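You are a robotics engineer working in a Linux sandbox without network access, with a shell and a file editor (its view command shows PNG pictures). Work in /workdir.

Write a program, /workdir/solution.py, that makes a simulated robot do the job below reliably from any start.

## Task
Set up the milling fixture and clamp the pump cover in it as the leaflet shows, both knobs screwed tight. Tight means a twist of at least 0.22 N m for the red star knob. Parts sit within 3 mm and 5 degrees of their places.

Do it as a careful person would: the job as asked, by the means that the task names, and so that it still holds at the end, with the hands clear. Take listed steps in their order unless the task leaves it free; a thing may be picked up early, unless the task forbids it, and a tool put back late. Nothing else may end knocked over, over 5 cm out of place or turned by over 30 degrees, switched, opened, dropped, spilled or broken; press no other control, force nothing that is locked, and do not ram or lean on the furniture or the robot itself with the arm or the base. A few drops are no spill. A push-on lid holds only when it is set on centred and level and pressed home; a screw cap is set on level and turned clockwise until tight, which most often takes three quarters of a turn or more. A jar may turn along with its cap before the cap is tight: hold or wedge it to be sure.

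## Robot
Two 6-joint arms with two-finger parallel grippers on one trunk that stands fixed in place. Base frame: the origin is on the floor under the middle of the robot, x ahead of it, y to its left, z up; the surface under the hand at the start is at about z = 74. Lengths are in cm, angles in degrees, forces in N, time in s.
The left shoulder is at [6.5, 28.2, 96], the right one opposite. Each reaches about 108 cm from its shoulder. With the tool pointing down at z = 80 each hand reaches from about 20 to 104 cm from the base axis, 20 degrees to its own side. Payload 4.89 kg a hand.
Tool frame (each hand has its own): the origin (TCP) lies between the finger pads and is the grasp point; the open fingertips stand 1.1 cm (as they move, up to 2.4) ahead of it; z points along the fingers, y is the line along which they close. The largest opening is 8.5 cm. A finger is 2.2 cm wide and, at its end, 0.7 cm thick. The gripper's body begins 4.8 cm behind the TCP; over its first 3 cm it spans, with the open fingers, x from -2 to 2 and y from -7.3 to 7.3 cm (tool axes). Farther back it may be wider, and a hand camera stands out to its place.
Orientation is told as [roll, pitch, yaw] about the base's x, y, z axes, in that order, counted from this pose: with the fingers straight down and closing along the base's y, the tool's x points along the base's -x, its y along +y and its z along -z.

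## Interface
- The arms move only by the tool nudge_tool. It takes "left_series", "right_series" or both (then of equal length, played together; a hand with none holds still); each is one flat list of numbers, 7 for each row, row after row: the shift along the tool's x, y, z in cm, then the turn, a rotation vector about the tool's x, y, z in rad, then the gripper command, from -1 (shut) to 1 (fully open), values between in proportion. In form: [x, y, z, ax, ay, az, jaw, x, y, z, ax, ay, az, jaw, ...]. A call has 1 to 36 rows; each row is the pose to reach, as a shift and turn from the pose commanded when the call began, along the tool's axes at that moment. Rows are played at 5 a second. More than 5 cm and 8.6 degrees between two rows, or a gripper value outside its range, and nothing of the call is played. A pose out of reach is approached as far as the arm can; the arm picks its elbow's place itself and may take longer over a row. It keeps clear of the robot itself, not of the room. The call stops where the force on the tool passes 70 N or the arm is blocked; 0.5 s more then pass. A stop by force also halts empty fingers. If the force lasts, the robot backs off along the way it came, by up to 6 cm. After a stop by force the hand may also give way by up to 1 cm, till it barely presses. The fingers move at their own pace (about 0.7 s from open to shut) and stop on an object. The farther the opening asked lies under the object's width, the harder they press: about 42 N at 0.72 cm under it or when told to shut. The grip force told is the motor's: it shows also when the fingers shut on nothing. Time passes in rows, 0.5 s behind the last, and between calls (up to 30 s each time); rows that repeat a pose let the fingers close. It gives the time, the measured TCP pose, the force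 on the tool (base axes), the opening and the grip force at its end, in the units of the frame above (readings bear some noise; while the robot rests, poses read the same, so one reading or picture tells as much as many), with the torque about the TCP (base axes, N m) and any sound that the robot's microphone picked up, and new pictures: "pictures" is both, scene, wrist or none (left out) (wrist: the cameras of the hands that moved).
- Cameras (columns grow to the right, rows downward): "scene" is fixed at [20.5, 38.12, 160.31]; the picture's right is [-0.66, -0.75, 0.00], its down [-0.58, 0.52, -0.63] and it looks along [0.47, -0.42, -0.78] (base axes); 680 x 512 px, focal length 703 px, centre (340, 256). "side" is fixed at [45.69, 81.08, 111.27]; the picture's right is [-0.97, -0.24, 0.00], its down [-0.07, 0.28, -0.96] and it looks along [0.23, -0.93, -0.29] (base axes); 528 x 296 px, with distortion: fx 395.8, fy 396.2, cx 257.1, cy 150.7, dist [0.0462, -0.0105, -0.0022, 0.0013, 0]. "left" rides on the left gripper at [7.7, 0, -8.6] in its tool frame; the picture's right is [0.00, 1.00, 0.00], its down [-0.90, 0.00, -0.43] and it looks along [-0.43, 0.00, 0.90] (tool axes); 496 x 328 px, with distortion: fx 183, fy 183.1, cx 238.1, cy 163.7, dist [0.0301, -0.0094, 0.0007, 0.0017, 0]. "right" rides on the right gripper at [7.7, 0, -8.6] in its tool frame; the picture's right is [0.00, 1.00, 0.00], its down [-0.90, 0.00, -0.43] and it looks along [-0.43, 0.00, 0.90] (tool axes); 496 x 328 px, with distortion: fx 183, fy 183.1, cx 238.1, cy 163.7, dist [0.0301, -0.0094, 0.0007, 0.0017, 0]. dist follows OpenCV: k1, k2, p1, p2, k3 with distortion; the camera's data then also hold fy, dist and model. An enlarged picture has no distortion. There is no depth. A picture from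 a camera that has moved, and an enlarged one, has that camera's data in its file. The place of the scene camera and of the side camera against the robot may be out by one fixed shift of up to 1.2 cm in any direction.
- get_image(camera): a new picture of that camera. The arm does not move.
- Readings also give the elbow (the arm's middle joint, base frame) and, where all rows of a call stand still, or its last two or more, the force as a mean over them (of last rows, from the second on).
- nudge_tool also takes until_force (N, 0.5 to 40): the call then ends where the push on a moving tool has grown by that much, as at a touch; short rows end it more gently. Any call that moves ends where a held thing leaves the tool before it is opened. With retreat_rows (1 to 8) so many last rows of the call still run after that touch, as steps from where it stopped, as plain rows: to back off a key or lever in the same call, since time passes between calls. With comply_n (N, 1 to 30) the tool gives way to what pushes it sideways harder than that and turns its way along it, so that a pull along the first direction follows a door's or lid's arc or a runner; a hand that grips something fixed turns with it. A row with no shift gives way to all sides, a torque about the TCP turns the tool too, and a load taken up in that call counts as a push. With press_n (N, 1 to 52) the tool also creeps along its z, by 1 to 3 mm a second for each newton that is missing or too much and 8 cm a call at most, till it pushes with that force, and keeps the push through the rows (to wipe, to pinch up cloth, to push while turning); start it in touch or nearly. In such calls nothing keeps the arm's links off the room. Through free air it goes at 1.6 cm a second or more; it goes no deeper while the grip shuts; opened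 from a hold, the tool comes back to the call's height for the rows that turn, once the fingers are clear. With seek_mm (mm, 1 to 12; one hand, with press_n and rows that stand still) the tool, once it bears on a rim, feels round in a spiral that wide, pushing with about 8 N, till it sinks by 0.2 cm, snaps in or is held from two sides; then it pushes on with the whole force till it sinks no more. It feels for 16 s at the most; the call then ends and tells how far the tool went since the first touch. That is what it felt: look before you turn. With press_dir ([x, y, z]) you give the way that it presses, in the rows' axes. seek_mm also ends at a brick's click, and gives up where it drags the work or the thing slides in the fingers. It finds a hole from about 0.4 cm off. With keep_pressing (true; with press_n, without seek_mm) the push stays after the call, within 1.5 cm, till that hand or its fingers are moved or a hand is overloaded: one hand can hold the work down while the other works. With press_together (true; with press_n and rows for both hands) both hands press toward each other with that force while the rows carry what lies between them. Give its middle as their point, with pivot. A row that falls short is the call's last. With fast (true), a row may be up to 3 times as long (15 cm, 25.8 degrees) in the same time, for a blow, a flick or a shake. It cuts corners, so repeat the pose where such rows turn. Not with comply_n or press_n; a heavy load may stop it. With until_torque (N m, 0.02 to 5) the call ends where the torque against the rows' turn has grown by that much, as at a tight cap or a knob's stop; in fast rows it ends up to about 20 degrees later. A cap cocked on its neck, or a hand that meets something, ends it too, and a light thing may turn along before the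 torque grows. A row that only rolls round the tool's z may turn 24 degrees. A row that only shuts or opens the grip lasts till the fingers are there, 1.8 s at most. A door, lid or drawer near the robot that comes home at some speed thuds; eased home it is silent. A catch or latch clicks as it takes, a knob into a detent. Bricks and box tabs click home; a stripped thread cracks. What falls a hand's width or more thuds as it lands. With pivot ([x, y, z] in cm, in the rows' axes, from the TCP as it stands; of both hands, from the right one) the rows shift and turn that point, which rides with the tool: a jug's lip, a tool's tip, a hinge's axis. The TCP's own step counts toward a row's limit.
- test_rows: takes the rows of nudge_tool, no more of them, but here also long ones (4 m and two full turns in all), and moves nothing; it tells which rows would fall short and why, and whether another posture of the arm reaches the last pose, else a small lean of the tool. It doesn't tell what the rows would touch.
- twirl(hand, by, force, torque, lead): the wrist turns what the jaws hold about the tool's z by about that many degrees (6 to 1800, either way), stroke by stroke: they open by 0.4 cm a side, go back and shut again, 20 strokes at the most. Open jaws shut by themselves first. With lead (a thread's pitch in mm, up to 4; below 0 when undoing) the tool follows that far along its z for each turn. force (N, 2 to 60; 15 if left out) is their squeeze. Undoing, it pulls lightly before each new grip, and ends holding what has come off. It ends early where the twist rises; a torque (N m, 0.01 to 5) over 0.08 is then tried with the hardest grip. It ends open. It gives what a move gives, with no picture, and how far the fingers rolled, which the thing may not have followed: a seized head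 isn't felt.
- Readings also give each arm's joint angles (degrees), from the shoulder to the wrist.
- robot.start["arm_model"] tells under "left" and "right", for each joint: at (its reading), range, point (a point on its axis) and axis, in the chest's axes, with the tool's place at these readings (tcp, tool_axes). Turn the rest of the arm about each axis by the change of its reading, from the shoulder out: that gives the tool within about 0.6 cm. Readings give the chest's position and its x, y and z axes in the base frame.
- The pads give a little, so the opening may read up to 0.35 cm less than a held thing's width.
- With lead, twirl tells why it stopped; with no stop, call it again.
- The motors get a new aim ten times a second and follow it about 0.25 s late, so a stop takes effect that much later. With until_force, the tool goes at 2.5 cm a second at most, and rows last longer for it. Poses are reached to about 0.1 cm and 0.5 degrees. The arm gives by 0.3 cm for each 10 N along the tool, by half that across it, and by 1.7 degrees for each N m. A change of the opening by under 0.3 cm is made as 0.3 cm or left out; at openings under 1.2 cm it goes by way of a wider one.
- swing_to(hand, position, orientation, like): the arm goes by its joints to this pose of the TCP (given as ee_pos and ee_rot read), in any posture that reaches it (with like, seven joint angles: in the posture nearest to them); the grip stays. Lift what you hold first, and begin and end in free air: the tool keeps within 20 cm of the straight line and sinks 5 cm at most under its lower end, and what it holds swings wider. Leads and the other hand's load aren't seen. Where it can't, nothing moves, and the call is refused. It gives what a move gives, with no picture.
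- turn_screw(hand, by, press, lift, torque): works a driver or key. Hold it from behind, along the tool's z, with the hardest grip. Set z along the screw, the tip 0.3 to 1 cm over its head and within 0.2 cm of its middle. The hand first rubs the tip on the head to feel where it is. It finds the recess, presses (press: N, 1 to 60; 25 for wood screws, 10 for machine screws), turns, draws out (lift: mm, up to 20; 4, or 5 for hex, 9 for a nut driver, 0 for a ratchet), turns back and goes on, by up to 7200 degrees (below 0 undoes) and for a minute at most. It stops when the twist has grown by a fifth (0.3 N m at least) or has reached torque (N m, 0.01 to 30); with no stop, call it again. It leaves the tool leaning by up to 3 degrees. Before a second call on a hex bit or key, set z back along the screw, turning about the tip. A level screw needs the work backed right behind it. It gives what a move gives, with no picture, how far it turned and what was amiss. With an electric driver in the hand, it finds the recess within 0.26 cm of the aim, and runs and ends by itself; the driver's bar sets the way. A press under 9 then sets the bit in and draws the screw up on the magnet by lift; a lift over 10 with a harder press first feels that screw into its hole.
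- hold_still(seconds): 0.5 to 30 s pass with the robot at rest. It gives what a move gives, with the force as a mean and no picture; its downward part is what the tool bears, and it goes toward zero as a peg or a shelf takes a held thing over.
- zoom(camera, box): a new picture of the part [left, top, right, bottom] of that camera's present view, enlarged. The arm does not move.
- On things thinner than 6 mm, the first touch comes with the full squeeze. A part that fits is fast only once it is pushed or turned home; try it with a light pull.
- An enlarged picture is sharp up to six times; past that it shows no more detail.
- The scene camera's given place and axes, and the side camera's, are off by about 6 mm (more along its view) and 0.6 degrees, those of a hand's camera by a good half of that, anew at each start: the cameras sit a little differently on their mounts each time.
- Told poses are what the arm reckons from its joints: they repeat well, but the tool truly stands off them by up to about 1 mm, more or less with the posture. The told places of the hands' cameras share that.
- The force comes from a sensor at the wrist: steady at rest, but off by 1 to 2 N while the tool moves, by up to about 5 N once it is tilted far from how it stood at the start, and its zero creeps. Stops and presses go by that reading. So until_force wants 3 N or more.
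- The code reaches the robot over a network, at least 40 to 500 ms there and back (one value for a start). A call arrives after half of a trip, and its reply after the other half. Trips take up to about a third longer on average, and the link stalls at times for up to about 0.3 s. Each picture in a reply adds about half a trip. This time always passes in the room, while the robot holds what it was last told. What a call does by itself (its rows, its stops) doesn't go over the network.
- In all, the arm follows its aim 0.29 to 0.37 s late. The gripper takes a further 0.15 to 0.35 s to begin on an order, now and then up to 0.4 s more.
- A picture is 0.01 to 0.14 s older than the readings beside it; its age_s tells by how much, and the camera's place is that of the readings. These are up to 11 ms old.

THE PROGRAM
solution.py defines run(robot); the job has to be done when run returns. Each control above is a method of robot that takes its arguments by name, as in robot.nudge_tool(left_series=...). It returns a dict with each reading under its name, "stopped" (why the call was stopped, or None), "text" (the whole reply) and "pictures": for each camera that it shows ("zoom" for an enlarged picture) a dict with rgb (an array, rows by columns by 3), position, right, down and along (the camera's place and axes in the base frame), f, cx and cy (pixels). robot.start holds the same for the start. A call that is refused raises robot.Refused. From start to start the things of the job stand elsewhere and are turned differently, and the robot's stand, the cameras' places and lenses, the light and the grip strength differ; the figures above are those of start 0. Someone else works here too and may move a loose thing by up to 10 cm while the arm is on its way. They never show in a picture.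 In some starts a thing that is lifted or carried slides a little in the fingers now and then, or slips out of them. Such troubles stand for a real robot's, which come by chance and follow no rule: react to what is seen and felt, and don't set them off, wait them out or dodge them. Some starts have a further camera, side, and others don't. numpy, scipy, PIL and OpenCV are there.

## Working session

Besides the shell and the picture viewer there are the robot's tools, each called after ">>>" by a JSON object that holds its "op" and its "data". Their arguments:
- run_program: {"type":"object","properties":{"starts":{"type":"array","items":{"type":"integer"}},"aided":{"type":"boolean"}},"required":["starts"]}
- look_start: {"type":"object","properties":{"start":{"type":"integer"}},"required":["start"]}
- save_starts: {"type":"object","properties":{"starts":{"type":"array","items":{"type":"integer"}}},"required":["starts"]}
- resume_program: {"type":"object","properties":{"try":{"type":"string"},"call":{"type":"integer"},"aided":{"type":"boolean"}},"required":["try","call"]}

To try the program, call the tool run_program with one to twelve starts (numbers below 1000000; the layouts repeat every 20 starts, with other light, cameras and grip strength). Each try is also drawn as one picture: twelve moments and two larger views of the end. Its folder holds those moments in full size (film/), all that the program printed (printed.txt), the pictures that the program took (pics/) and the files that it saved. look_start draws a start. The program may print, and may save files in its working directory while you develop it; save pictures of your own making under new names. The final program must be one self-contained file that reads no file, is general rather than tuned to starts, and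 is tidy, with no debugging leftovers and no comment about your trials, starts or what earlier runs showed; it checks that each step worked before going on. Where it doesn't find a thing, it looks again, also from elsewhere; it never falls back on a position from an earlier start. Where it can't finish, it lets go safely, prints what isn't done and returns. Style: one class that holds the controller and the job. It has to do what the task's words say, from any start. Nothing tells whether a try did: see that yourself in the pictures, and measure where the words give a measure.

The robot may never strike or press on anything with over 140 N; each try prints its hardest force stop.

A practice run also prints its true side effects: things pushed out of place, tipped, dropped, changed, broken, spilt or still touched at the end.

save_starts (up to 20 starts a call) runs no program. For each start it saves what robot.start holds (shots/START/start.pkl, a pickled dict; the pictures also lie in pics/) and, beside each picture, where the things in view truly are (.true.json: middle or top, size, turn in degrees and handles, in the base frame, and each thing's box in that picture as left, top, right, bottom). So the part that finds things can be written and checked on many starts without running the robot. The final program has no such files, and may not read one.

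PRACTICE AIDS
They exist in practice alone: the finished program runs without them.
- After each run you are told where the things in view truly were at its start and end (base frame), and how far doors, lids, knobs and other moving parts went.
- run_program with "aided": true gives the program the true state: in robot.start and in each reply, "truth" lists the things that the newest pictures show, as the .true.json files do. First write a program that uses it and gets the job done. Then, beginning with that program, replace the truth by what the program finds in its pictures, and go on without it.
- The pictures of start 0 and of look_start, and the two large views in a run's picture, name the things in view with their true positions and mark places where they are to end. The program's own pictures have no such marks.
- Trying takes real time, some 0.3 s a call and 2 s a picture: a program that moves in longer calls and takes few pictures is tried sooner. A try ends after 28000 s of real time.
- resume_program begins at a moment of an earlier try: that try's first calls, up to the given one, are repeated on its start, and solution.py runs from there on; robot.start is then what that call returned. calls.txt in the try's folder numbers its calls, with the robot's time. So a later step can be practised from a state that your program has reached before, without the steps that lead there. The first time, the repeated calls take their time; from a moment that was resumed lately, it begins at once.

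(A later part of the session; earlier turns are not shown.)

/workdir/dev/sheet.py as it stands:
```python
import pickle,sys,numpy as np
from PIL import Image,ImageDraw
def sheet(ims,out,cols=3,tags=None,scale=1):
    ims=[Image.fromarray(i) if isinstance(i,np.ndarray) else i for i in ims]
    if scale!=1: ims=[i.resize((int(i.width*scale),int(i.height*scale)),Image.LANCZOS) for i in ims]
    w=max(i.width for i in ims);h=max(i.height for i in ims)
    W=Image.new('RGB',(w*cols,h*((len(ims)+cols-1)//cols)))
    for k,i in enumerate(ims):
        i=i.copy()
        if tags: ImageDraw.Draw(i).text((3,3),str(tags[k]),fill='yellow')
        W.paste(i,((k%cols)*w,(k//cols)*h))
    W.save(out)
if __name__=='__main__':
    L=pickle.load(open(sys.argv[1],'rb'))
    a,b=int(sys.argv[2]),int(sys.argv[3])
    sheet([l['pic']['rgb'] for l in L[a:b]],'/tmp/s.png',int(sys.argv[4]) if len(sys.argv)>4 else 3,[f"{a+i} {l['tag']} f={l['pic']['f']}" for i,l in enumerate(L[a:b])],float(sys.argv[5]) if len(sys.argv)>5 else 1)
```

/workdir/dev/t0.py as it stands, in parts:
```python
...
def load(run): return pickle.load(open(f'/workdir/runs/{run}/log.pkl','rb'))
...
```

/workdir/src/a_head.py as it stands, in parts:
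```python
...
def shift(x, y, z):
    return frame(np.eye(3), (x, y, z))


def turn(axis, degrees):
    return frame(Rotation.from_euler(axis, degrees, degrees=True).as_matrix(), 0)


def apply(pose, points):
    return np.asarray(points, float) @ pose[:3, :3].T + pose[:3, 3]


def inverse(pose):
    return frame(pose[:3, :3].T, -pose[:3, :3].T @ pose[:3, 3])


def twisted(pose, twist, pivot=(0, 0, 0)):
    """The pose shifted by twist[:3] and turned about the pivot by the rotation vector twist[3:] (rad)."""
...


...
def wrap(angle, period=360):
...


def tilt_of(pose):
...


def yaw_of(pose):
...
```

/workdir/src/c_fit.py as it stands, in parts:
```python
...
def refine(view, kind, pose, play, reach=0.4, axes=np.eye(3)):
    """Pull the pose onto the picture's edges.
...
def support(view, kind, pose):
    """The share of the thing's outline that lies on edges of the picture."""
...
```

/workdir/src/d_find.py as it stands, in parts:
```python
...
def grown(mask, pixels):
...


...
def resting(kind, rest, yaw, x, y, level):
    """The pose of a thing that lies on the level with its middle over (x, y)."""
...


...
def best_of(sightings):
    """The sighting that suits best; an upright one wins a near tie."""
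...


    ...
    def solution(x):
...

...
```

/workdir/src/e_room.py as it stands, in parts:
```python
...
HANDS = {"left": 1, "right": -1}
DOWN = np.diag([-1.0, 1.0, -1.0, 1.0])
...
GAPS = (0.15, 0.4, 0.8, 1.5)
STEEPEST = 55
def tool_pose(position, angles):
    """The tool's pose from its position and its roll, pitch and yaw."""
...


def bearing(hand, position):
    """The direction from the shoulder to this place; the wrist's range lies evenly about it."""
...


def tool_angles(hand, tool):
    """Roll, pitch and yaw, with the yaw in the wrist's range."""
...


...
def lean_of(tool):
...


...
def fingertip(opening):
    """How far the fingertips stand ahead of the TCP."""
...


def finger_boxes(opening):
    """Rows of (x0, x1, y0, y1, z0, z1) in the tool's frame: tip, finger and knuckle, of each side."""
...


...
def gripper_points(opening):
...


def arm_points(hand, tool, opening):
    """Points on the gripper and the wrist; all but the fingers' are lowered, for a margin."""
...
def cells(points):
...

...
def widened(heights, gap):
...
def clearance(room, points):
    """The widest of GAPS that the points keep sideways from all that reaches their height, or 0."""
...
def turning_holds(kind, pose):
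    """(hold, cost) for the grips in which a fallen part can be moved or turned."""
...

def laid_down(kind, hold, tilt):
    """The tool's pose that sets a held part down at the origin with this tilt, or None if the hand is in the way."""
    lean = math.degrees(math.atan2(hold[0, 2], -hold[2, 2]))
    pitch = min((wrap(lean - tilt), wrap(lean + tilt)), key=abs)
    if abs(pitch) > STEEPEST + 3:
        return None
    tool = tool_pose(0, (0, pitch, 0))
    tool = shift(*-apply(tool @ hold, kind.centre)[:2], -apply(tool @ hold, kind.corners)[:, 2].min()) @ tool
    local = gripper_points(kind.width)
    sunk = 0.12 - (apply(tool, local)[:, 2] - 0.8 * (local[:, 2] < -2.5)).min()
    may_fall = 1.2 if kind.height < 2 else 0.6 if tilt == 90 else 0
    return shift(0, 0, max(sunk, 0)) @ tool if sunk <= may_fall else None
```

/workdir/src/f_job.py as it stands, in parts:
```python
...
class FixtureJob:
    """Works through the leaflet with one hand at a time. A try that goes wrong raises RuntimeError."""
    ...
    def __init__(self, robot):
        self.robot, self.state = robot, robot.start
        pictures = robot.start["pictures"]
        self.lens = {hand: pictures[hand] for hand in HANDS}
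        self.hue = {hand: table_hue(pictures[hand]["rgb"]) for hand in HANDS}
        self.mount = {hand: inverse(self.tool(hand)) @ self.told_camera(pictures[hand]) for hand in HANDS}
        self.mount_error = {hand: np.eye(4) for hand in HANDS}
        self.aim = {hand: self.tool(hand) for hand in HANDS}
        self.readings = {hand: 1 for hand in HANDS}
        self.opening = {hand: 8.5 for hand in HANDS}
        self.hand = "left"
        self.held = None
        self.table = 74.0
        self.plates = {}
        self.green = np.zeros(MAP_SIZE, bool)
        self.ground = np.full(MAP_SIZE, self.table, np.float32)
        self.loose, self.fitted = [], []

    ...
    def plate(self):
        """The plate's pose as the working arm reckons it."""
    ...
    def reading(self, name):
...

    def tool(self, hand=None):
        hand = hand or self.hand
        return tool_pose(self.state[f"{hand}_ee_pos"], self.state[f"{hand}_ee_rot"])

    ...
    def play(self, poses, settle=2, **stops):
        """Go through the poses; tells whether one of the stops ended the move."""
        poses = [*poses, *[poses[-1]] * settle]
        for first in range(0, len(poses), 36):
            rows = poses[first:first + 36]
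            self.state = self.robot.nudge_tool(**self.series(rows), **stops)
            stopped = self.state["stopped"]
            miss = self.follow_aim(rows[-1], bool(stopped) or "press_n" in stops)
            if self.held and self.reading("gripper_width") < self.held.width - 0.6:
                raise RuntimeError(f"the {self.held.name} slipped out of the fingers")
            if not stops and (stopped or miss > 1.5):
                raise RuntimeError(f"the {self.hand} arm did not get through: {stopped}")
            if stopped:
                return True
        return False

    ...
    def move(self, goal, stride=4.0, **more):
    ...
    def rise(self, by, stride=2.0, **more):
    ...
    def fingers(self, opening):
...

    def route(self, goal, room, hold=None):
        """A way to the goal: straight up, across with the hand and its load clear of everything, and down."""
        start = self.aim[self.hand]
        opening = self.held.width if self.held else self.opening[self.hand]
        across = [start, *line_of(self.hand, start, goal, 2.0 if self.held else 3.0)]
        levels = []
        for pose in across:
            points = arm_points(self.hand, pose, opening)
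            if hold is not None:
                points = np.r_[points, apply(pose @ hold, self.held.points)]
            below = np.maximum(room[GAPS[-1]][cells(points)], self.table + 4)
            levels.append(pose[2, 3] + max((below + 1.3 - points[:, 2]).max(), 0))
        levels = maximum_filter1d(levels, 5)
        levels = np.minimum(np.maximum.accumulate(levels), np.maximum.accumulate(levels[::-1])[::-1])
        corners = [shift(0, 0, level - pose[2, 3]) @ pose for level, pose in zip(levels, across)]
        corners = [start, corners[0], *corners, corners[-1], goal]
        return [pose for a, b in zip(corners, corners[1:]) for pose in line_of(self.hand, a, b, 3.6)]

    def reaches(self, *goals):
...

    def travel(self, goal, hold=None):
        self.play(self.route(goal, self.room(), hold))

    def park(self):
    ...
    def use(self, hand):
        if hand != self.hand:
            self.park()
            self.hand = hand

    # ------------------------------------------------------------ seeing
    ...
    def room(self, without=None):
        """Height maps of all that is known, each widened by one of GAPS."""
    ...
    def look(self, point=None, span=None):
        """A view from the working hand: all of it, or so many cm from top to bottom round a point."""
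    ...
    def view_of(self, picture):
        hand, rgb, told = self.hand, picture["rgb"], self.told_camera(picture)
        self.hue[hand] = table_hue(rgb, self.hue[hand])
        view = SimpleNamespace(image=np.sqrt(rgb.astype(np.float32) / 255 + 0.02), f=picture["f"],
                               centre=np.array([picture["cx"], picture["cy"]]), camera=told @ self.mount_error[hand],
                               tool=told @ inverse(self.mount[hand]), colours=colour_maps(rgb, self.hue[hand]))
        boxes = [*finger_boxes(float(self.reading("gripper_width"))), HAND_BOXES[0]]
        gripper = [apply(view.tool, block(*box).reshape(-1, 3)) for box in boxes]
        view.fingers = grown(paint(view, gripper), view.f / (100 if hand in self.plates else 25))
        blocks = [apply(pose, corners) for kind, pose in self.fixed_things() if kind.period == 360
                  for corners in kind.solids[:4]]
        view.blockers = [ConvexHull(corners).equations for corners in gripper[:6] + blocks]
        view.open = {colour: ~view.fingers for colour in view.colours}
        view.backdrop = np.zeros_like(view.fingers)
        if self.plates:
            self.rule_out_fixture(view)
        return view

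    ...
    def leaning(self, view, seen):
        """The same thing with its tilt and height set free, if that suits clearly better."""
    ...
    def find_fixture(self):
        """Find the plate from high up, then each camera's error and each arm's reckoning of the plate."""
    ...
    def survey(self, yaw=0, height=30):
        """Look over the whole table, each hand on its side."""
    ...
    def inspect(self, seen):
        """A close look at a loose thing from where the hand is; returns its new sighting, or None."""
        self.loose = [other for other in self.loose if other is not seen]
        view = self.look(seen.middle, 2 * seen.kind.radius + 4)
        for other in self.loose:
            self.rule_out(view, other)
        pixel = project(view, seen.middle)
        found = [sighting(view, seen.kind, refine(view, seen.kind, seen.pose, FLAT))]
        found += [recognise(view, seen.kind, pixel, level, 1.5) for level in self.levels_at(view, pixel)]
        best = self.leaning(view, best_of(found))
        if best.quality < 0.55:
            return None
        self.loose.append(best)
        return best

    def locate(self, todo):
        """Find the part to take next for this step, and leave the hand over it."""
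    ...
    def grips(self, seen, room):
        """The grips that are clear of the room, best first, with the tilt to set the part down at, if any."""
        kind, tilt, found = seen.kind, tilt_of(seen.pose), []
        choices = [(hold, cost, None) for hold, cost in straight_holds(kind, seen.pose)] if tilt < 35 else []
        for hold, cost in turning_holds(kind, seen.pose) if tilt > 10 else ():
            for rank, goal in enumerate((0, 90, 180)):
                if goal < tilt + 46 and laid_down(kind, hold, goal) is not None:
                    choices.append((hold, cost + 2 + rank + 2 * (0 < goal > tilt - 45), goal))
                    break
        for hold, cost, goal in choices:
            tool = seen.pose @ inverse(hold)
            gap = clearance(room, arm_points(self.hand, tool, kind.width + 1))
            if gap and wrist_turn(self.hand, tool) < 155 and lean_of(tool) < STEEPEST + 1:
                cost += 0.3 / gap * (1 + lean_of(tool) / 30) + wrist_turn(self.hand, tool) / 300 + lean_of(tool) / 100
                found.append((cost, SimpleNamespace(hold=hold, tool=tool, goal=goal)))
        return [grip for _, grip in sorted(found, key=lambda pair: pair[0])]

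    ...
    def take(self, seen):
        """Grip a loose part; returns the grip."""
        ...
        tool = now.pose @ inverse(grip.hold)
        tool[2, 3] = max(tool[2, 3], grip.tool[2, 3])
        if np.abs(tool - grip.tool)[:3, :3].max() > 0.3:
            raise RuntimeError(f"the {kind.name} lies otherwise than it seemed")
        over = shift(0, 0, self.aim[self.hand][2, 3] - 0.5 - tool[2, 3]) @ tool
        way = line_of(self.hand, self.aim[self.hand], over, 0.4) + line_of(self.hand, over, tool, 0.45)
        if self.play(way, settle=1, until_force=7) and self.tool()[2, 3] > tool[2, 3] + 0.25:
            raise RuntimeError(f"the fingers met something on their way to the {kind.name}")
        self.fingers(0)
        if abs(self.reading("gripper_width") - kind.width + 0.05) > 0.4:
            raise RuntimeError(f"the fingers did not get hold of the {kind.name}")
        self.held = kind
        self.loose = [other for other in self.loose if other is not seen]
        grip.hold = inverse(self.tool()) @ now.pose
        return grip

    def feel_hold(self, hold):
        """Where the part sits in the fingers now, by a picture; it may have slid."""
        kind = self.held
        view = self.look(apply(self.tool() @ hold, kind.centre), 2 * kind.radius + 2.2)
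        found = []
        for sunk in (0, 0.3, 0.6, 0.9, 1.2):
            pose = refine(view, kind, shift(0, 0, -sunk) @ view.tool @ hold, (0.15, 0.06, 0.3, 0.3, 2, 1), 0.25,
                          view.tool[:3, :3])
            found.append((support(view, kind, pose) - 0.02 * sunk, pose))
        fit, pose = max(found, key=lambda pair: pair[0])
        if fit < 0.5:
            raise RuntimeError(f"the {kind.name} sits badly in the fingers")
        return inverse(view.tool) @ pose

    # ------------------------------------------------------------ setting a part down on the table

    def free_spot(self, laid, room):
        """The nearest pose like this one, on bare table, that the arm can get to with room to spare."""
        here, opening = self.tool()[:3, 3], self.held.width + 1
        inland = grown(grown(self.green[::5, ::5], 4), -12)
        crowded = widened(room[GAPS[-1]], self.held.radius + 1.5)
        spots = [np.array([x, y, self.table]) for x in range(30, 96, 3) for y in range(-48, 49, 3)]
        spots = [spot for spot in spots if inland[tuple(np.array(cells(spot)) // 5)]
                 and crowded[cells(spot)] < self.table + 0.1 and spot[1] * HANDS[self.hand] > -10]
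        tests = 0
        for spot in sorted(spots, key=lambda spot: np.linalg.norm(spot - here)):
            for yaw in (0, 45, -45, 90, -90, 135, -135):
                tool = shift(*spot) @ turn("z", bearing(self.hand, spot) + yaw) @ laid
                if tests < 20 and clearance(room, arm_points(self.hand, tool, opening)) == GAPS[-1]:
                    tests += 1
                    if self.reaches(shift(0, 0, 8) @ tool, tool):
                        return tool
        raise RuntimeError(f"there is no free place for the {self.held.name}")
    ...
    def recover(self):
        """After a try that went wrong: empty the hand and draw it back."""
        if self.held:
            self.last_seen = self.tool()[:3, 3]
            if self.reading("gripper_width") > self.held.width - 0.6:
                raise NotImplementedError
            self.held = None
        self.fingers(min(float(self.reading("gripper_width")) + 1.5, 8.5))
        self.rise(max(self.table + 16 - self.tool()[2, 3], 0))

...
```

```bash
cd /workdir; grep -l twirl runs/*/calls.txt; grep -h -B1 twirl runs/00[5-8]*/calls.txt | head -30; grep -h -i -A1 "twirl\|roll" runs/00[5-8]*/printed.txt | cut -c1-300 | head -20; cat runs/010_start2/events.txt; tail -40 runs/008_start0/printed.txt | cut -c1-200
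```

```text
runs/007_start0/calls.txt
206 299.4 s nudge_tool
207 352.9 s twirl
--
210 353.3 s zoom
211 409.2 s twirl
--
214 409.6 s zoom
215 465.4 s twirl
--
218 465.8 s zoom
219 481.2 s twirl
--
222 481.6 s zoom
223 494.7 s twirl
twirl t 352.9 [72.51, -3.6, 86.43] [0.2, 0.4, 0.3] F [-0.2, 0.3, -1.4] T [-0.04, -0.03, 0.02] w 5.04 0.1 19.6 
['t: 352.9', 'fingers rolled: 720.0', 'strokes: 6'] ['stopped', 'text', 't', 'chest position', 'chest axes', 'fingers rolled', 'strokes', 'truth', 'pictures']
   truth [([72.5, -3.6, 84.2], 73.0, 0), ([72.4, -15.0, 75.1], -71.0, 0)]
twirl t 409.2 [72.49, -3.64, 86.26] [0.8, 0.2, 0.3] F [0.7, -0.2, -1.5] T [0.02, 0.08, 0.0] w 5.04 0.0 19.3 
['t: 409.2', 'fingers rolled: 720.0', 'strokes: 6'] ['stopped', 'text', 't', 'chest position', 'chest axes', 'fingers rolled', 'strokes', 'truth', 'pictures']
   truth [([72.5, -3.6, 84.0], 72.0, 0), ([72.4, -15.0, 75.1], -71.0, 0)]
twirl t 465.4 [72.45, -3.62, 86.07] [0.7, 0.2, 0.4] F [0.9, -0.8, -0.7] T [0.11, 0.1, -0.01] w 5.04 0.0 19.4 
['t: 465.4', 'fingers rolled: 720.0', 'strokes: 6'] ['stopped', 'text', 't', 'chest position', 'chest axes', 'fingers rolled', 'strokes', 'truth', 'pictures']
   truth [([72.5, -3.6, 83.7], 72.0, 0), ([72.4, -15.0, 75.1], -71.0, 0)]
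twirl t 481.2 [72.48, -3.62, 86.07] [0.6, 0.1, 17.4] F [-0.1, -0.4, -0.8] T [0.05, -0.02, 0.0] w 4.95 0.0 2.4 the twist at the wrist rose to the torque asked for
['t: 481.2', 'fingers rolled: 36.0', 'strokes: 2', 'stopped: the twist at the wrist rose to the torque asked for'] ['stopped', 'text', 't', 'chest position', 'chest axes', 'fingers rolled', 'strokes', 'truth', 'pictures']
   truth [([72.5, -3.6, 83.7], 28.0, 0), ([72.4, -15.0, 75.1], -71.0, 0)]
twirl t 494.7 [72.47, -3.6, 86.08] [0.3, 0.1, 13.7] F [0.2, 0.5, -0.4] T [-0.08, 0.0, 0.02] w 5.17 0.1 6.2 the twist at the wrist rose to the torque asked for
['t: 494.7', 'fingers rolled: 0.0', 'strokes: 2', 'stopped: the twist at the wrist rose to the torque asked for'] ['stopped', 'text', 't', 'chest position', 'chest axes', 'fingers rolled', 'strokes', 'truth', 'pictures']
   truth [([72.5, -3.6, 83.7], 16.0, 0), ([72.4, -15.0, 75.1], -71.0, 0)]
LOST rest pad lift 37.1 stopped in row 6 (left hand): the held thing left the tool; the commanded pose is now the measured one [80.9  15.82 90.04] 0.0 ['t: 37.1', 'heard: thud', 'stopped in row 6 (left hand): the held thing left the tool; the commanded pose is now the measured one']
    [80.9, 15.8, 75.5] {'name': 'rest pad', 'centre': [79.6, -5.5, 75.5], 'size': [2.4, 2.4, 3.0], 'yaw': 84.0, 'tilt': 180, 'foot_top_z': [74.0, 77.0]}
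MISSED rest pad [79.0, -11.1, 75.5] 174.1 {'name': 'rest pad', 'centre': [78.7, -13.3, 75.1], 'size': [2.4, 2.4, 3.0], 'yaw': 163.0, 'tilt': 61, 'foot_top_z': [72.9, 77.3]}
  down aluminium pump cover 0.46999999999999886
SLID strap clamp lift 265.7 [0.   0.03 0.33] 1 2.4
SLID strap clamp plate 268.5 [-0.05 -0.03  0.33] 1 2.4
  down strap clamp 0.4300000000000068
LOST red star knob plate 317.5 stopped in row 12 (right hand): the held thing left the tool; the commanded pose is now the measured one [6.652e+01 3.000e-02 8.968e+01] 2.24 ['t: 317.5', 'heard: thud', 'stopped in row 12 (right hand): the held thing left the tool; the commanded pose is now the measured one']
    [73.9, -26.3, 75.1] {'name': 'red star knob', 'centre': [69.7, -3.6, 79.1], 'size': [3.5, 3.3, 2.3], 'yaw': 63.0, 'tilt': 90, 'foot_top_z': [76.9, 81.2]}
   truth [([72.5, -3.6, 83.7], -164.0, 0), ([72.4, -15.0, 75.1], -71.0, 0)]
hard t 374.1 [72.46, -3.61, 85.79] [0.0, 0.1, -19.7] F [-0.5, -3.4, 0.7] T [0.39, 0.1, -0.03] w 3.32 41.0 39.6 
step t 375.0 [72.46, -3.61, 85.79] [0.1, 0.1, -23.2] F [1.0, -0.3, -1.0] T [-0.1, -0.14, 0.24] w 3.32 40.4 43.1 
step t 375.9 [72.46, -3.6, 85.79] [0.1, 0.1, -27.1] F [0.1, 1.1, -0.3] T [0.12, 0.05, 0.2] w 3.32 40.0 47.1 
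step t 376.9 [72.46, -3.6, 85.78] [0.1, 0.1, -31.2] F [-0.1, 0.5, -0.6] T [-0.13, -0.15, 0.29] w 3.32 40.3 51.1 
step t 377.8 [72.46, -3.6, 85.78] [0.0, 0.0, -35.0] F [0.5, -1.1, 0.3] T [-0.04, 0.09, 0.3] w 3.32 40.2 55.0 
step t 378.7 [72.47, -3.59, 85.78] [0.0, 0.1, -38.9] F [0.1, 0.5, -0.7] T [0.15, 0.01, 0.36] w 3.32 40.0 58.9 
step t 379.6 [72.47, -3.59, 85.78] [0.0, 0.1, -43.0] F [-0.2, 0.7, -0.3] T [0.06, -0.09, 0.43] w 3.32 40.5 63.0 
step t 380.6 [72.47, -3.59, 85.78] [0.0, 0.1, -47.0] F [1.2, 0.3, -0.6] T [-0.11, -0.1, 0.46] w 3.32 40.4 67.0 
step t 381.4 [72.47, -3.59, 85.78] [0.0, 0.1, -50.8] F [1.0, 0.5, -1.3] T [0.04, 0.07, 0.52] w 3.32 40.3 70.8 
step t 382.4 [72.47, -3.59, 85.78] [0.0, 0.1, -54.6] F [-0.3, -0.3, -0.1] T [0.01, 0.01, 0.54] w 3.32 40.5 74.6 
step t 383.3 [72.48, -3.58, 85.78] [0.0, 0.1, -58.5] F [0.3, -1.4, -0.6] T [-0.03, 0.13, 0.61] w 3.32 40.1 78.5 
step t 384.2 [72.48, -3.58, 85.78] [0.0, 0.0, -62.3] F [0.6, -0.5, -0.4] T [-0.06, 0.09, 0.66] w 3.32 40.7 82.3 
step t 385.1 [72.48, -3.58, 85.77] [-0.1, 0.0, -66.6] F [0.9, -1.0, -0.2] T [0.11, 0.08, 0.73] w 3.32 41.1 86.5 
step t 386.0 [72.48, -3.58, 85.77] [-0.1, 0.1, -70.4] F [0.8, -0.5, -0.9] T [0.11, 0.05, 0.78] w 3.37 40.6 90.4 
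step t 386.9 [72.48, -3.57, 85.77] [-0.1, 0.1, -74.1] F [-0.9, -1.2, 0.2] T [0.01, -0.1, 0.83] w 3.37 40.6 94.0 
step t 387.9 [72.49, -3.57, 85.77] [-0.1, 0.1, -78.0] F [0.8, -0.7, -0.8] T [0.02, 0.01, 0.93] w 3.37 40.8 98.0 
step t 388.8 [72.49, -3.57, 85.77] [-0.1, 0.1, -82.1] F [0.4, -1.4, -0.9] T [0.12, -0.06, 0.9] w 3.37 40.8 102.0 
step t 389.7 [72.49, -3.56, 85.77] [-0.1, 0.1, -86.0] F [0.1, -0.8, -0.5] T [0.12, 0.14, 0.89] w 3.37 41.5 106.0 
step t 390.6 [72.49, -3.6, 85.76] [0.0, 0.2, -90.3] F [0.9, 0.2, -1.6] T [-0.01, 0.02, 0.72] w 3.43 42.2 110.2 
step t 391.5 [72.49, -3.58, 85.76] [0.0, 0.1, -94.6] F [-0.1, -0.2, -0.2] T [0.02, -0.06, 0.64] w 3.48 41.6 114.5 
step t 392.4 [72.5, -3.58, 85.75] [0.0, 0.1, -98.6] F [0.3, -0.8, -0.5] T [0.13, -0.02, 0.57] w 3.48 41.6 118.5 
step t 393.3 [72.5, -3.57, 85.75] [0.0, 0.2, -102.8] F [1.0, -0.9, -0.3] T [0.11, 0.1, 0.44] w 3.48 42.4 122.8 
step t 394.2 [72.51, -3.57, 85.75] [0.0, 0.2, -107.1] F [1.2, -0.4, -0.3] T [0.11, 0.06, 0.35] w 3.48 41.7 127.0 
step t 395.3 [72.49, -3.62, 85.75] [0.0, 0.1, -111.4] F [-0.3, -1.7, -1.4] T [0.01, -0.12, 0.19] w 3.43 41.9 131.3 
step t 396.2 [72.49, -3.61, 85.75] [0.1, 0.2, -115.4] F [1.0, -0.3, -0.4] T [0.08, 0.13, 0.05] w 3.41 41.6 135.3 
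step t 397.1 [72.5, -3.6, 85.76] [0.1, 0.2, -118.7] F [0.4, -0.9, 0.2] T [0.1, 0.01, 0.5] w 3.32 40.5 138.7 
step t 398.0 [72.5, -3.59, 85.76] [0.1, 0.2, -122.0] F [0.8, -0.4, -0.6] T [0.04, 0.03, 0.89] w 3.37 40.4 142.0 
step t 398.9 [72.51, -3.59, 85.75] [0.1, 0.2, -126.1] F [0.9, -0.2, 0.0] T [0.0, 0.02, 0.79] w 3.41 41.7 146.1 
step t 399.8 [72.51, -3.59, 85.74] [0.1, 0.2, -130.4] F [0.4, -0.3, -0.8] T [0.07, 0.02, 0.68] w 3.43 41.7 150.3 
step t 400.7 [72.51, -3.58, 85.74] [0.1, 0.2, -134.8] F [-0.6, -0.6, -0.5] T [0.0, -0.19, 0.62] w 3.48 41.6 154.8 
step t 401.6 [72.47, -3.61, 85.74] [0.1, 0.3, -138.8] F [1.7, 1.9, -0.9] T [-0.05, 0.01, 0.47] w 3.48 41.6 158.8 
   truth [([72.5, -3.6, 83.7], 131.0, 0), ([72.4, -15.0, 75.1], -71.0, 0)]
3.48
right_finger_force: 41.6
right_joint angles: [20.0, 44.6, 0.0, 70.1, 115.1, 90.0, 158.8]
right_elbow: [33.81, -31.19, 126.31]
right joints allow a turn about the tool's z of: [10.0, -330.0]
chest position: [0.0, -0.0, 95.99]
chest axes: [[1.0, 0.0, -0.0001], [0.0, 1.0, 0.0], [0.0001, 0.0, 1.0]]
```

```bash
cd /workdir; python3 - <<'E'
p='src/f_job.py'; s=open(p).read()
def sub(a,b,n=1):
    global s
    assert s.count(a)>=1,a
    s=s.replace(a,b) if n==0 else s.replace(a,b,n)
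def between(a,b,new):
    global s
    i=s.index(a); j=s.index(b,i) if b else len(s)
    s=s[:i]+new+s[j:]
sub("        self.held = None\n        self.table","        self.held, self.hold = None, None\n        self.last_seen = None\n        self.table")
sub("    def route(self, goal, room, hold=None):","    def route(self, goal, room):")
sub("""            if hold is not None:
                points = np.r_[points, apply(pose @ hold, self.held.points)]""","""            if self.held:
                points = np.r_[points, apply(pose @ self.hold, self.held.points)]""")
sub("""    def travel(self, goal, hold=None):
        self.play(self.route(goal, self.room(), hold))""","""    def travel(self, goal):
        self.play(self.route(goal, self.room()))""")
sub("""            if self.held and self.reading("gripper_width") < self.held.width - 0.6:
                raise RuntimeError(f"the {self.held.name} slipped out of the fingers")
""","""            if self.held and ("left the tool" in (stopped or "") or self.width() < self.held.width - 0.6):
                lost, self.held, self.last_seen = self.held, None, self.tool()[:3, 3]
                raise RuntimeError(f"the {lost.name} slipped out of the fingers")
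""")
sub("""    def tool(self, hand=None):""","""    def width(self):
        return float(self.reading("gripper_width"))

    def tool(self, hand=None):""")
sub('finger_boxes(float(self.reading("gripper_width")))','finger_boxes(self.width())')
between('        self.fingers(0)\n        if abs(self.reading("gripper_width") - kind.width',None,'''        self.fingers(0)
        if abs(self.width() - kind.width + 0.05) > 0.4:
            raise RuntimeError(f"the fingers did not get hold of the {kind.name}")
        self.held, self.hold = kind, inverse(self.tool()) @ now.pose
        self.loose = [other for other in self.loose if other is not seen]
        return grip

    def check_hold(self):
        """See where the part sits in the fingers now, as it may have slid; tells whether it is plain to see."""
        kind = self.held
        view = self.look(apply(self.tool() @ self.hold, kind.centre), 2 * kind.radius + 2.2)
        found = []
        for sunk in (0, 0.3, 0.6, 0.9, 1.2, 1.5):
            pose = refine(view, kind, shift(0, 0, -sunk) @ view.tool @ self.hold, (0.15, 0.06, 0.3, 0.3, 2, 1), 0.25,
                          view.tool[:3, :3])
            found.append((support(view, kind, pose) - 0.02 * sunk, pose))
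        fit, pose = max(found, key=lambda pair: pair[0])
        if fit > 0.5:
            self.hold = inverse(view.tool) @ pose
        return fit > 0.5

    # ------------------------------------------------------------ setting a part down on the table

    def free_spot(self, laid, room):
        """The nearest pose like this one, on bare table, that the arm can get to with room to spare."""
        here, opening = self.tool()[:3, 3], self.held.width + 1
        inland = grown(grown(self.green[::5, ::5], 4), -12)
        crowded = widened(room[GAPS[-1]], self.held.radius + 1.5)
        spots = [np.array([x, y, self.table]) for x in range(30, 96, 3) for y in range(-48, 49, 3)]
        spots = [spot for spot in spots if inland[tuple(np.array(cells(spot)) // 5)]
                 and crowded[cells(spot)] < self.table + 0.1 and spot[1] * HANDS[self.hand] > -10]
        tests = 0
        for spot in sorted(spots, key=lambda spot: np.linalg.norm(spot - here)):
            for yaw in (0, 45, -45, 90, -90, 135, -135):
                tool = shift(*spot) @ turn("z", bearing(self.hand, spot) + yaw) @ laid
                if tests < 20 and clearance(room, arm_points(self.hand, tool, opening)) == GAPS[-1]:
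                    tests += 1
                    if self.reaches(shift(0, 0, 8) @ tool, tool):
                        return tool
        raise RuntimeError(f"there is no free place for the {self.held.name}")

    def set_down(self, tilt=None):
        """Put the held part on the table, with this tilt or as it hangs, to take it anew."""
        laid = laid_down(self.held, self.hold, tilt)
        tool = self.free_spot(laid, self.room())
        self.travel(shift(0, 0, 2.5) @ tool)
        if self.check_hold():
            tool = tool @ inverse(laid) @ laid_down(self.held, self.hold, tilt)
            self.move(shift(0, 0, 0.8) @ tool, 0.5, settle=1)
        self.move(shift(0, 0, -0.1) @ tool, 0.1, settle=0, until_force=3.5)
        pose = self.tool() @ self.hold
        self.last_seen = apply(pose, self.held.centre)
        self.loose.append(SimpleNamespace(kind=self.held, pose=pose, quality=0.7, middle=self.last_seen))
        self.let_go(self.held)

    def let_go(self, kind):
        self.held = None
        self.fingers(kind.width + 1)
        self.rise(kind.height + 1.5)

    # ------------------------------------------------------------ fitting a part

    def seat(self, todo):
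        return self.plate @ todo.seat

    def tool_at(self, todo, hold, yaw):
        """The tool's pose that has the held part on its seat; a round part is turned to suit the tool's yaw."""
        tool = self.seat(todo) @ inverse(hold)
        if todo.kind.period < 360:
            tool = self.seat(todo) @ turn("z", yaw - yaw_of(tool @ DOWN)) @ inverse(hold)
        return tool

    def height_over_seat(self, todo):
        return (self.tool() @ self.hold)[2, 3] - self.seat(todo)[2, 3]

    def working_yaw(self, todo):
        """A yaw that has the fingers close across the row of holes; for a knob, with room to turn it."""
        middle, now = bearing(self.hand, self.seat(todo)[:3, 3]), tool_angles(self.hand, self.tool())[2]
        yaws = [middle + wrap(yaw_of(self.plate) + flip - middle) for flip in (0, 180)]
        return max(yaws) if todo.kind is KNOB else min(yaws, key=lambda yaw: abs(yaw - now))

    def bring(self, todo):
        """Carry the part to just over its place and line it up; returns the tool's pose that would seat it."""
        yaw, above = self.working_yaw(todo), shift(0, 0, todo.lead_in + 0.8)
        self.travel(shift(0, 0, 1.4) @ above @ self.tool_at(todo, self.hold, yaw))
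        if not self.check_hold():
            raise RuntimeError(f"the {todo.kind.name} sits badly in the fingers")
        tool = self.tool_at(todo, self.hold, yaw)
        self.move(above @ tool, 0.6)
        return tool

    def insert(self, todo):
        """Lower the part onto its seat, feeling for the way in if it catches."""
        for _ in range(3):
            self.move(shift(0, 0, -0.12) @ self.bring(todo), 0.2, settle=0, until_force=6)
            for help_in in ({}, {"press_n": 13}, {"press_n": 13, "seek_mm": 3}):
                if help_in:
                    self.play([self.aim[self.hand]], settle=6, **help_in)
                if self.height_over_seat(todo) > 0.25:
                    self.check_hold()
                if self.height_over_seat(todo) <= 0.25:
                    return
            self.rise(2)
        raise RuntimeError(f"the {todo.name} does not go in")

    def seated(self, todo, risen=0.0):
        """Whether a picture from where the hand is shows the part on its seat, or at most so far above it."""
        kind, seat = todo.kind, self.seat(todo)
        view = self.look(apply(seat, kind.centre), 2 * kind.radius + 3)
        guesses = [shift(0, 0, z) @ seat @ turn("z", spin) for z in np.arange(0, risen + 0.1, 0.35)
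                   for spin in (range(0, 72, 12) if kind is KNOB else (0,))]
        pose = max((refine(view, kind, guess, (0.15, 0.15, 0.15, 1, 1, 5), 0.25) for guess in guesses),
                   key=lambda pose: support(view, kind, pose))
        off = inverse(seat) @ pose
        return (support(view, kind, pose) > 0.5 and math.hypot(*off[:2, 3]) < 0.3 and -0.3 < off[2, 3] < risen + 0.3
                and tilt_of(off) < 4 and (kind.period < 360 or abs(yaw_of(off)) < 4))

    def roll(self, by, lead=0.0, **stops):
        """Turn the tool about its z, clockwise from above, sinking by the lead with each full turn."""
        angles = np.linspace(0, by, max(math.ceil(abs(by) / 23.5), 1) + 1)[1:]
        return self.play([self.aim[self.hand] @ turn("z", angle) @ shift(0, 0, lead * angle / 360) for angle in angles],
                         settle=0, **stops)

    def start_thread(self, todo):
        """Set the knob on its stud and turn it under a light push; a light pull tells whether the thread took."""
        self.move(shift(0, 0, 0.5) @ self.bring(todo), 0.15, settle=0, until_force=4)
        start, axis = self.aim[self.hand], (self.aim[self.hand] @ self.hold)[:3, 3]
        self.play([twisted(start, np.radians([0, 0, 0, 0, 0, -angle]), axis) for angle in range(8, 217, 8)],
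                  settle=0, press_n=6)
        before = self.reading("wrist_force")[2]
        self.rise(0.7, 0.1, settle=0, until_force=12)
        if self.reading("wrist_force")[2] > before - 10:
            raise RuntimeError(f"the thread of the {todo.name} did not take")
        self.held = None

    def regrip(self, todo, ahead):
        """Open the fingers round the knob and roll back by half lobes, till the wrist can turn so far ahead."""
        self.fingers(KNOB.width + 1.2)
        place, yaw = self.seat(todo)[:3, 3], tool_angles(self.hand, self.aim[self.hand])[2]
        back = 36 * max(math.ceil((bearing(self.hand, place) + ahead - 160 - yaw) / 36), 0)
        self.roll(-back)
        height = KNOB.grip[1] - KNOB.inset + fingertip(KNOB.width) + 0.3
        self.move(tool_pose(place + (0, 0, height), (0, 0, yaw + back)), settle=0)

    def screw_down(self, todo):
        """Spin the knob down with a light grip, stroke by stroke, then tighten it with a hard one."""
        for _ in range(14):
            self.regrip(todo, 288)
            self.fingers(KNOB.width - 0.35)
            if self.roll(288, self.PITCH, until_torque=0.12):
                break
        else:
            raise RuntimeError(f"the {todo.name} does not come down")
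        for _ in range(4):
            self.regrip(todo, 125)
            idle = self.reading("ft_torque")[2]
            self.fingers(0)
            for _ in range(25):
                self.roll(5)
                if self.reading("ft_torque")[2] - idle > self.TIGHT:
                    return
        raise RuntimeError(f"the {todo.name} does not get tight")

    # ------------------------------------------------------------ the job

    def attempt(self, todo):
        """One try at a step; tells whether the part is fitted, or has only been stood up."""
        grip = self.take(self.locate(todo))
        if grip.goal is not None:
            self.set_down(grip.goal)
            return False
        self.last_seen = self.seat(todo)[:3, 3]
        if todo.kind is KNOB:
            self.start_thread(todo)
            self.screw_down(todo)
        else:
            self.insert(todo)
        self.let_go(todo.kind)
        if not self.seated(todo):
            raise RuntimeError(f"the {todo.name} is not on its seat")
        return True

    def recover(self):
        """After a try that went wrong: put down what the hand holds, and draw it back."""
        if self.held:
            try:
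                self.set_down()
            except RuntimeError:
                if self.held:
                    raise
        self.fingers(min(self.width() + 1.5, 8.5))
        self.rise(max(self.table + 16 - self.tool()[2, 3], 0))

    def carry_out(self, todo):
        for _ in range(self.TRIES):
            try:
                if self.attempt(todo):
                    return
            except RuntimeError as trouble:
                print(f"Trying again: {trouble}.")
                self.recover()
        raise RuntimeError(f"the {todo.name} could not be fitted")

    def run(self):
        try:
            self.find_fixture()
            self.survey()
            for todo in LEAFLET:
                self.carry_out(todo)
                self.fitted.append(todo)
            self.park()
        except (RuntimeError, self.robot.Refused) as trouble:
            print(f"Stopped: {trouble}.")
            print("Not done:", ", ".join(later.name for later in LEAFLET[len(self.fitted):]))


def run(robot):
    FixtureJob(robot).run()
''')
sub("            self.park()\n        for view in overviews:","            self.park()\n        self.last_seen = plate[:3, 3]\n        for view in overviews:")
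sub("""                if goal < tilt + 46 and laid_down(kind, hold, goal) is not None:""","""                if goal < tilt + 46 and can_lay_down(kind, hold, goal):""")
sub("best = self.leaning(view, best_of(found))","best = self.leaning(view, best_of(found))")
open(p,'w').write(s)
p='src/e_room.py'; s=open(p).read()
between('def laid_down(',None,'''def laid_down(kind, hold, tilt):
    """The tool's pose that sets a held part down at the origin with this tilt or, without one, as it hangs."""
    lean = math.degrees(math.atan2(hold[0, 2], -hold[2, 2]))
    if tilt is None:
        tilt = 0 if abs(lean) < 20 else lean
    tool = tool_pose(0, (0, min(wrap(lean - tilt), wrap(lean + tilt), key=abs), 0))
    local = gripper_points(kind.width)
    hand = (apply(tool, local)[:, 2] - 0.8 * (local[:, 2] < -2.5)).min() - 0.12
    return shift(*-apply(tool @ hold, kind.centre)[:2], -min(apply(tool @ hold, kind.corners)[:, 2].min(), hand)) @ tool


def can_lay_down(kind, hold, tilt):
    """Whether the hand can bring the part down to the table with this tilt, or as good as."""
    tool = laid_down(kind, hold, tilt)
    may_sink = 1.2 if kind.height < 2 else 0.6 if tilt == 90 else 1e-6
    return lean_of(tool) < STEEPEST + 3 and apply(tool @ hold, kind.corners)[:, 2].min() <= may_sink

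''')
open(p,'w').write(s)
E
cat > dev/tail.py <<'E'


# ================= DEV TAIL =================
import pickle as _pk, time as _time, traceback as _tb, os as _os
np.set_printoptions(precision=2, suppress=True, linewidth=200)
REPLAY = None  # (folder, calls)


def _strip(r):
    r = dict(r)
    r['pictures'] = {k: {a: (cv2.imencode('.png', b)[1] if a == 'rgb' else b) for a, b in v.items()} for k, v in (r.get('pictures') or {}).items()}
    return r


def _unstrip(r):
    r = dict(r)
    r['pictures'] = {k: {a: (cv2.imdecode(b, -1) if a == 'rgb' else b) for a, b in v.items()} for k, v in r['pictures'].items()}
    return r


class _Proxy:
    def __init__(self, robot, tape=None, upto=0):
        self.r, self.tape, self.upto = robot, tape, upto
        self.Refused = robot.Refused if robot else type('Refused', (Exception,), {})
        self.start = _unstrip(tape[0][2]) if tape else robot.start
        self.log = [('start', {}, _strip(self.start))]
        self.t = 0
        self.n = 0

    def __getattr__(self, name):
        def call(**kw):
            self.n += 1
            if self.tape and self.n <= self.upto:
                nm, k0, r = self.tape[self.n]
                assert nm == name, (self.n, nm, name)
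                for k in kw:
                    if k.endswith('series') or k == 'box':
                        if k not in k0 or len(k0[k]) != len(kw[k]) or np.abs(np.array(k0[k]) - kw[k]).max() > (2 if k == 'box' else .05):
                            print('   !! replay differs at', self.n, name)
                if isinstance(r, str):
                    self.log.append((name, kw, r))
                    raise self.Refused(r)
                r = _unstrip(r)
            else:
                if self.r is None:
                    raise SystemExit(f'end of tape at {self.n} {name}')
                try:
                    r = getattr(self.r, name)(**kw)
                except self.Refused as e:
                    print('   REFUSED', name, e)
                    self.log.append((name, kw, str(e)))
                    raise
            self.log.append((name, kw, _strip(r)))
            self.t = r.get('t', self.t)
            if name == 'nudge_tool':
                h = 'left' if 'left_series' in kw else 'right'
                extra = {k: v for k, v in kw.items() if not k.endswith('series')}
                heard = [x for x in r['text'].split('\n') if x.startswith('heard')]
                if extra or r['stopped'] or heard:
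                    print(f"      #{self.n} {extra} rows {len(kw[h + '_series']) // 7} pos {r[h + '_ee_pos']} F {r[h + '_wrist_force']} Tz {r[h + '_ft_torque'][2]} w {r[h + '_gripper_width']} {(r['stopped'] or '')[:90]} {heard or ''}")
            return r
        return call


def _d(x):
    if isinstance(x, SimpleNamespace):
        if hasattr(x, 'quality'):
            return f"<{x.kind.name} {x.middle} tilt {tilt_of(x.pose):.0f} yaw {yaw_of(x.pose):.0f} q {x.quality:.2f}>"
        if hasattr(x, 'goal'):
            return f"<grip at {x.tool[:3, 3]} lean {lean_of(x.tool):.0f} yaw {yaw_of(x.tool @ DOWN):.0f} goal {x.goal}>"
        return getattr(x, 'name', 'ns')
    if isinstance(x, np.ndarray) and x.shape == (4, 4):
        return f"<{x[:3, 3]} tilt {tilt_of(x):.1f} yaw {yaw_of(x):.1f}>"
    return str(x)


def _trace(name, after=None, before=False):
    f = getattr(FixtureJob, name)

    def g(self, *a, **k):
        head = f"{name}({', '.join(_d(x) for x in a)})"
        if before:
            print(f"[{self.robot.t:.0f}s #{self.robot.n} {self.hand[0]}] {head} ...")
        r = f(self, *a, **k)
        if not before or after:
            print(f"  [{self.robot.t:.0f}s #{self.robot.n} {self.hand[0]}] {head} -> {_d(r)}", after(self, a, r) if after else '')
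        return r
    setattr(FixtureJob, name, g)


for _n in ('attempt', 'recover', 'set_down', 'screw_down'):
    _trace(_n, before=True)
for _n in ('calibrate', 'inspect', 'take', 'seated', 'look_over'):
    _trace(_n)
_trace('survey', lambda s, a, r: '\n      ' + '\n      '.join(_d(x) for x in s.loose))
_trace('check_hold', lambda s, a, r: _d(s.hold))
_trace('insert', lambda s, a, r: f'height {s.height_over_seat(a[0]):.2f}')
_trace('screw_down', lambda s, a, r: f'Tz {s.reading("ft_torque")}')


def run(robot):
    tape, upto = (_pk.load(open(f'/workdir/runs/{REPLAY[0]}/tape.pkl', 'rb')), REPLAY[1]) if REPLAY else (None, 0)
    p = _Proxy(robot, tape, upto)
    try:
        FixtureJob(p).run()
    except Exception:
        print(_tb.format_exc())
    finally:
        print('END t', p.t, 'calls', p.n, 'cpu', round(_time.process_time()))
        _pk.dump(p.log, open('tape.pkl', 'wb'))
E
cat > dev/build.sh <<'E'
#!/bin/bash
# build.sh [dev [run calls]]
cd /workdir
cat src/[a-f]_*.py > /tmp/clean.py
if [ "$1" = dev ]; then cat /tmp/clean.py dev/tail.py > solution.py; [ -n "$2" ] && sed -i "s/^REPLAY = None.*/REPLAY = ('$2', $3)/" solution.py; else cp /tmp/clean.py solution.py; fi
python3 -m py_compile solution.py && wc -l solution.py
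E
chmod +x dev/build.sh; dev/build.sh dev
python3 - <<'E'
exec(open('/workdir/dev/t0.py').read())
for kind in (PAD,POST,LARGE_PIN,KNOB,WASHER,STRAP,COVER):
    for rest in kind.rests[1:]:
        pose=resting(kind,rest,30,60,20,74); t0=time.time(); out={}
        for hold,c in turning_holds(kind,pose):
            tool=pose@inverse(hold)
            if (apply(tool,gripper_points(round(kind.width+1,1)))[:,2]-.5*(gripper_points(round(kind.width+1,1))[:,2]<-2.5)).min()<74.06: continue
            for g in (0,90,180):
                if g<tilt_of(pose)+46 and can_lay_down(kind,hold,g):
                    L=laid_down(kind,hold,g); out.setdefault(g,[]).append((round(lean_of(tool)),round(lean_of(L)),round(tilt_of(L@hold)),round(apply(L@hold,kind.corners)[:,2].min(),1))); break
        print(kind.name,round(tilt_of(pose)),{g:(len(v),sorted(set(v))[0],sorted(set(v))[-1]) for g,v in out.items()},round(time.time()-t0,1))
E
```

```text
1452 solution.py
rest pad 62 {0: (149, (7, 55, 0, np.float64(-0.0)), (52, 10, 0, np.float64(-0.0))), 90: (195, (2, 30, 90, np.float64(0.0)), (53, 25, 90, np.float64(0.1)))} 0.3
rest pad 90 {0: (39, (35, 55, 0, np.float64(-0.0)), (55, 35, 0, np.float64(-0.0))), 90: (263, (0, 0, 90, np.float64(0.0)), (55, 55, 90, np.float64(-0.0)))} 0.3
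rest pad 180 {180: (468, (0, 0, 180, np.float64(0.0)), (35, 35, 180, np.float64(0.0))), 90: (180, (35, 55, 90, np.float64(0.5)), (55, 35, 90, np.float64(0.3)))} 0.9
heel post 90 {0: (20, (35, 55, 0, np.float64(-0.0)), (55, 35, 0, np.float64(-0.0))), 90: (168, (0, 0, 90, np.float64(-0.0)), (55, 55, 90, np.float64(0.1)))} 0.2
heel post 180 {180: (1728, (0, 0, 180, np.float64(0.0)), (55, 55, 180, np.float64(0.0))), 90: (456, (35, 55, 90, np.float64(0.0)), (55, 35, 90, np.float64(0.5)))} 1.7
large pin 69 {0: (89, (14, 55, 0, np.float64(-0.0)), (54, 15, 0, np.float64(-0.0))), 90: (187, (1, 20, 90, np.float64(0.0)), (51, 30, 90, np.float64(0.1)))} 0.2
large pin 90 {0: (29, (35, 55, 0, np.float64(-0.0)), (55, 35, 0, np.float64(-0.0))), 90: (215, (0, 0, 90, np.float64(-0.0)), (55, 55, 90, np.float64(-0.0)))} 0.2
large pin 105 {0: (8, (50, 55, 0, np.float64(-0.0)), (55, 50, 0, np.float64(-0.0))), 90: (246, (0, 15, 90, np.float64(0.0)), (50, 35, 90, np.float64(0.1)))} 0.2
star knob 58 {90: (212, (2, 30, 90, np.float64(0.0)), (52, 20, 90, np.float64(-0.0))), 0: (167, (3, 55, 0, np.float64(-0.0)), (53, 5, 0, np.float64(-0.0)))} 0.3
star knob 90 {90: (328, (0, 0, 90, np.float64(0.0)), (55, 55, 90, np.float64(0.3))), 0: (54, (35, 55, 0, np.float64(-0.0)), (55, 35, 0, np.float64(-0.0)))} 0.3
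star knob 180 {180: (380, (0, 0, 180, np.float64(-0.0)), (25, 25, 180, np.float64(0.0))), 90: (160, (35, 55, 90, np.float64(-0.0)), (55, 35, 90, np.float64(-0.0)))} 1.2
washer 90 {0: (17, (35, 55, 0, np.float64(0.8)), (55, 35, 0, np.float64(1.1))), 90: (265, (0, 0, 90, np.float64(0.0)), (55, 55, 90, np.float64(0.0)))} 0.2
strap 90 {} 0.0
strap 90 {} 0.0
strap 180 {180: (64, (0, 0, 180, np.float64(0.0)), (30, 30, 180, np.float64(0.0))), 90: (18, (35, 55, 90, np.float64(0.0)), (55, 35, 90, np.float64(0.0)))} 0.1
pump cover 90 {} 0.0
pump cover 90 {} 0.0
pump cover 180 {180: (146, (0, 0, 180, np.float64(0.0)), (30, 30, 180, np.float64(0.1))), 90: (40, (35, 55, 90, np.float64(0.0)), (55, 35, 90, np.float64(0.0)))} 0.2
```

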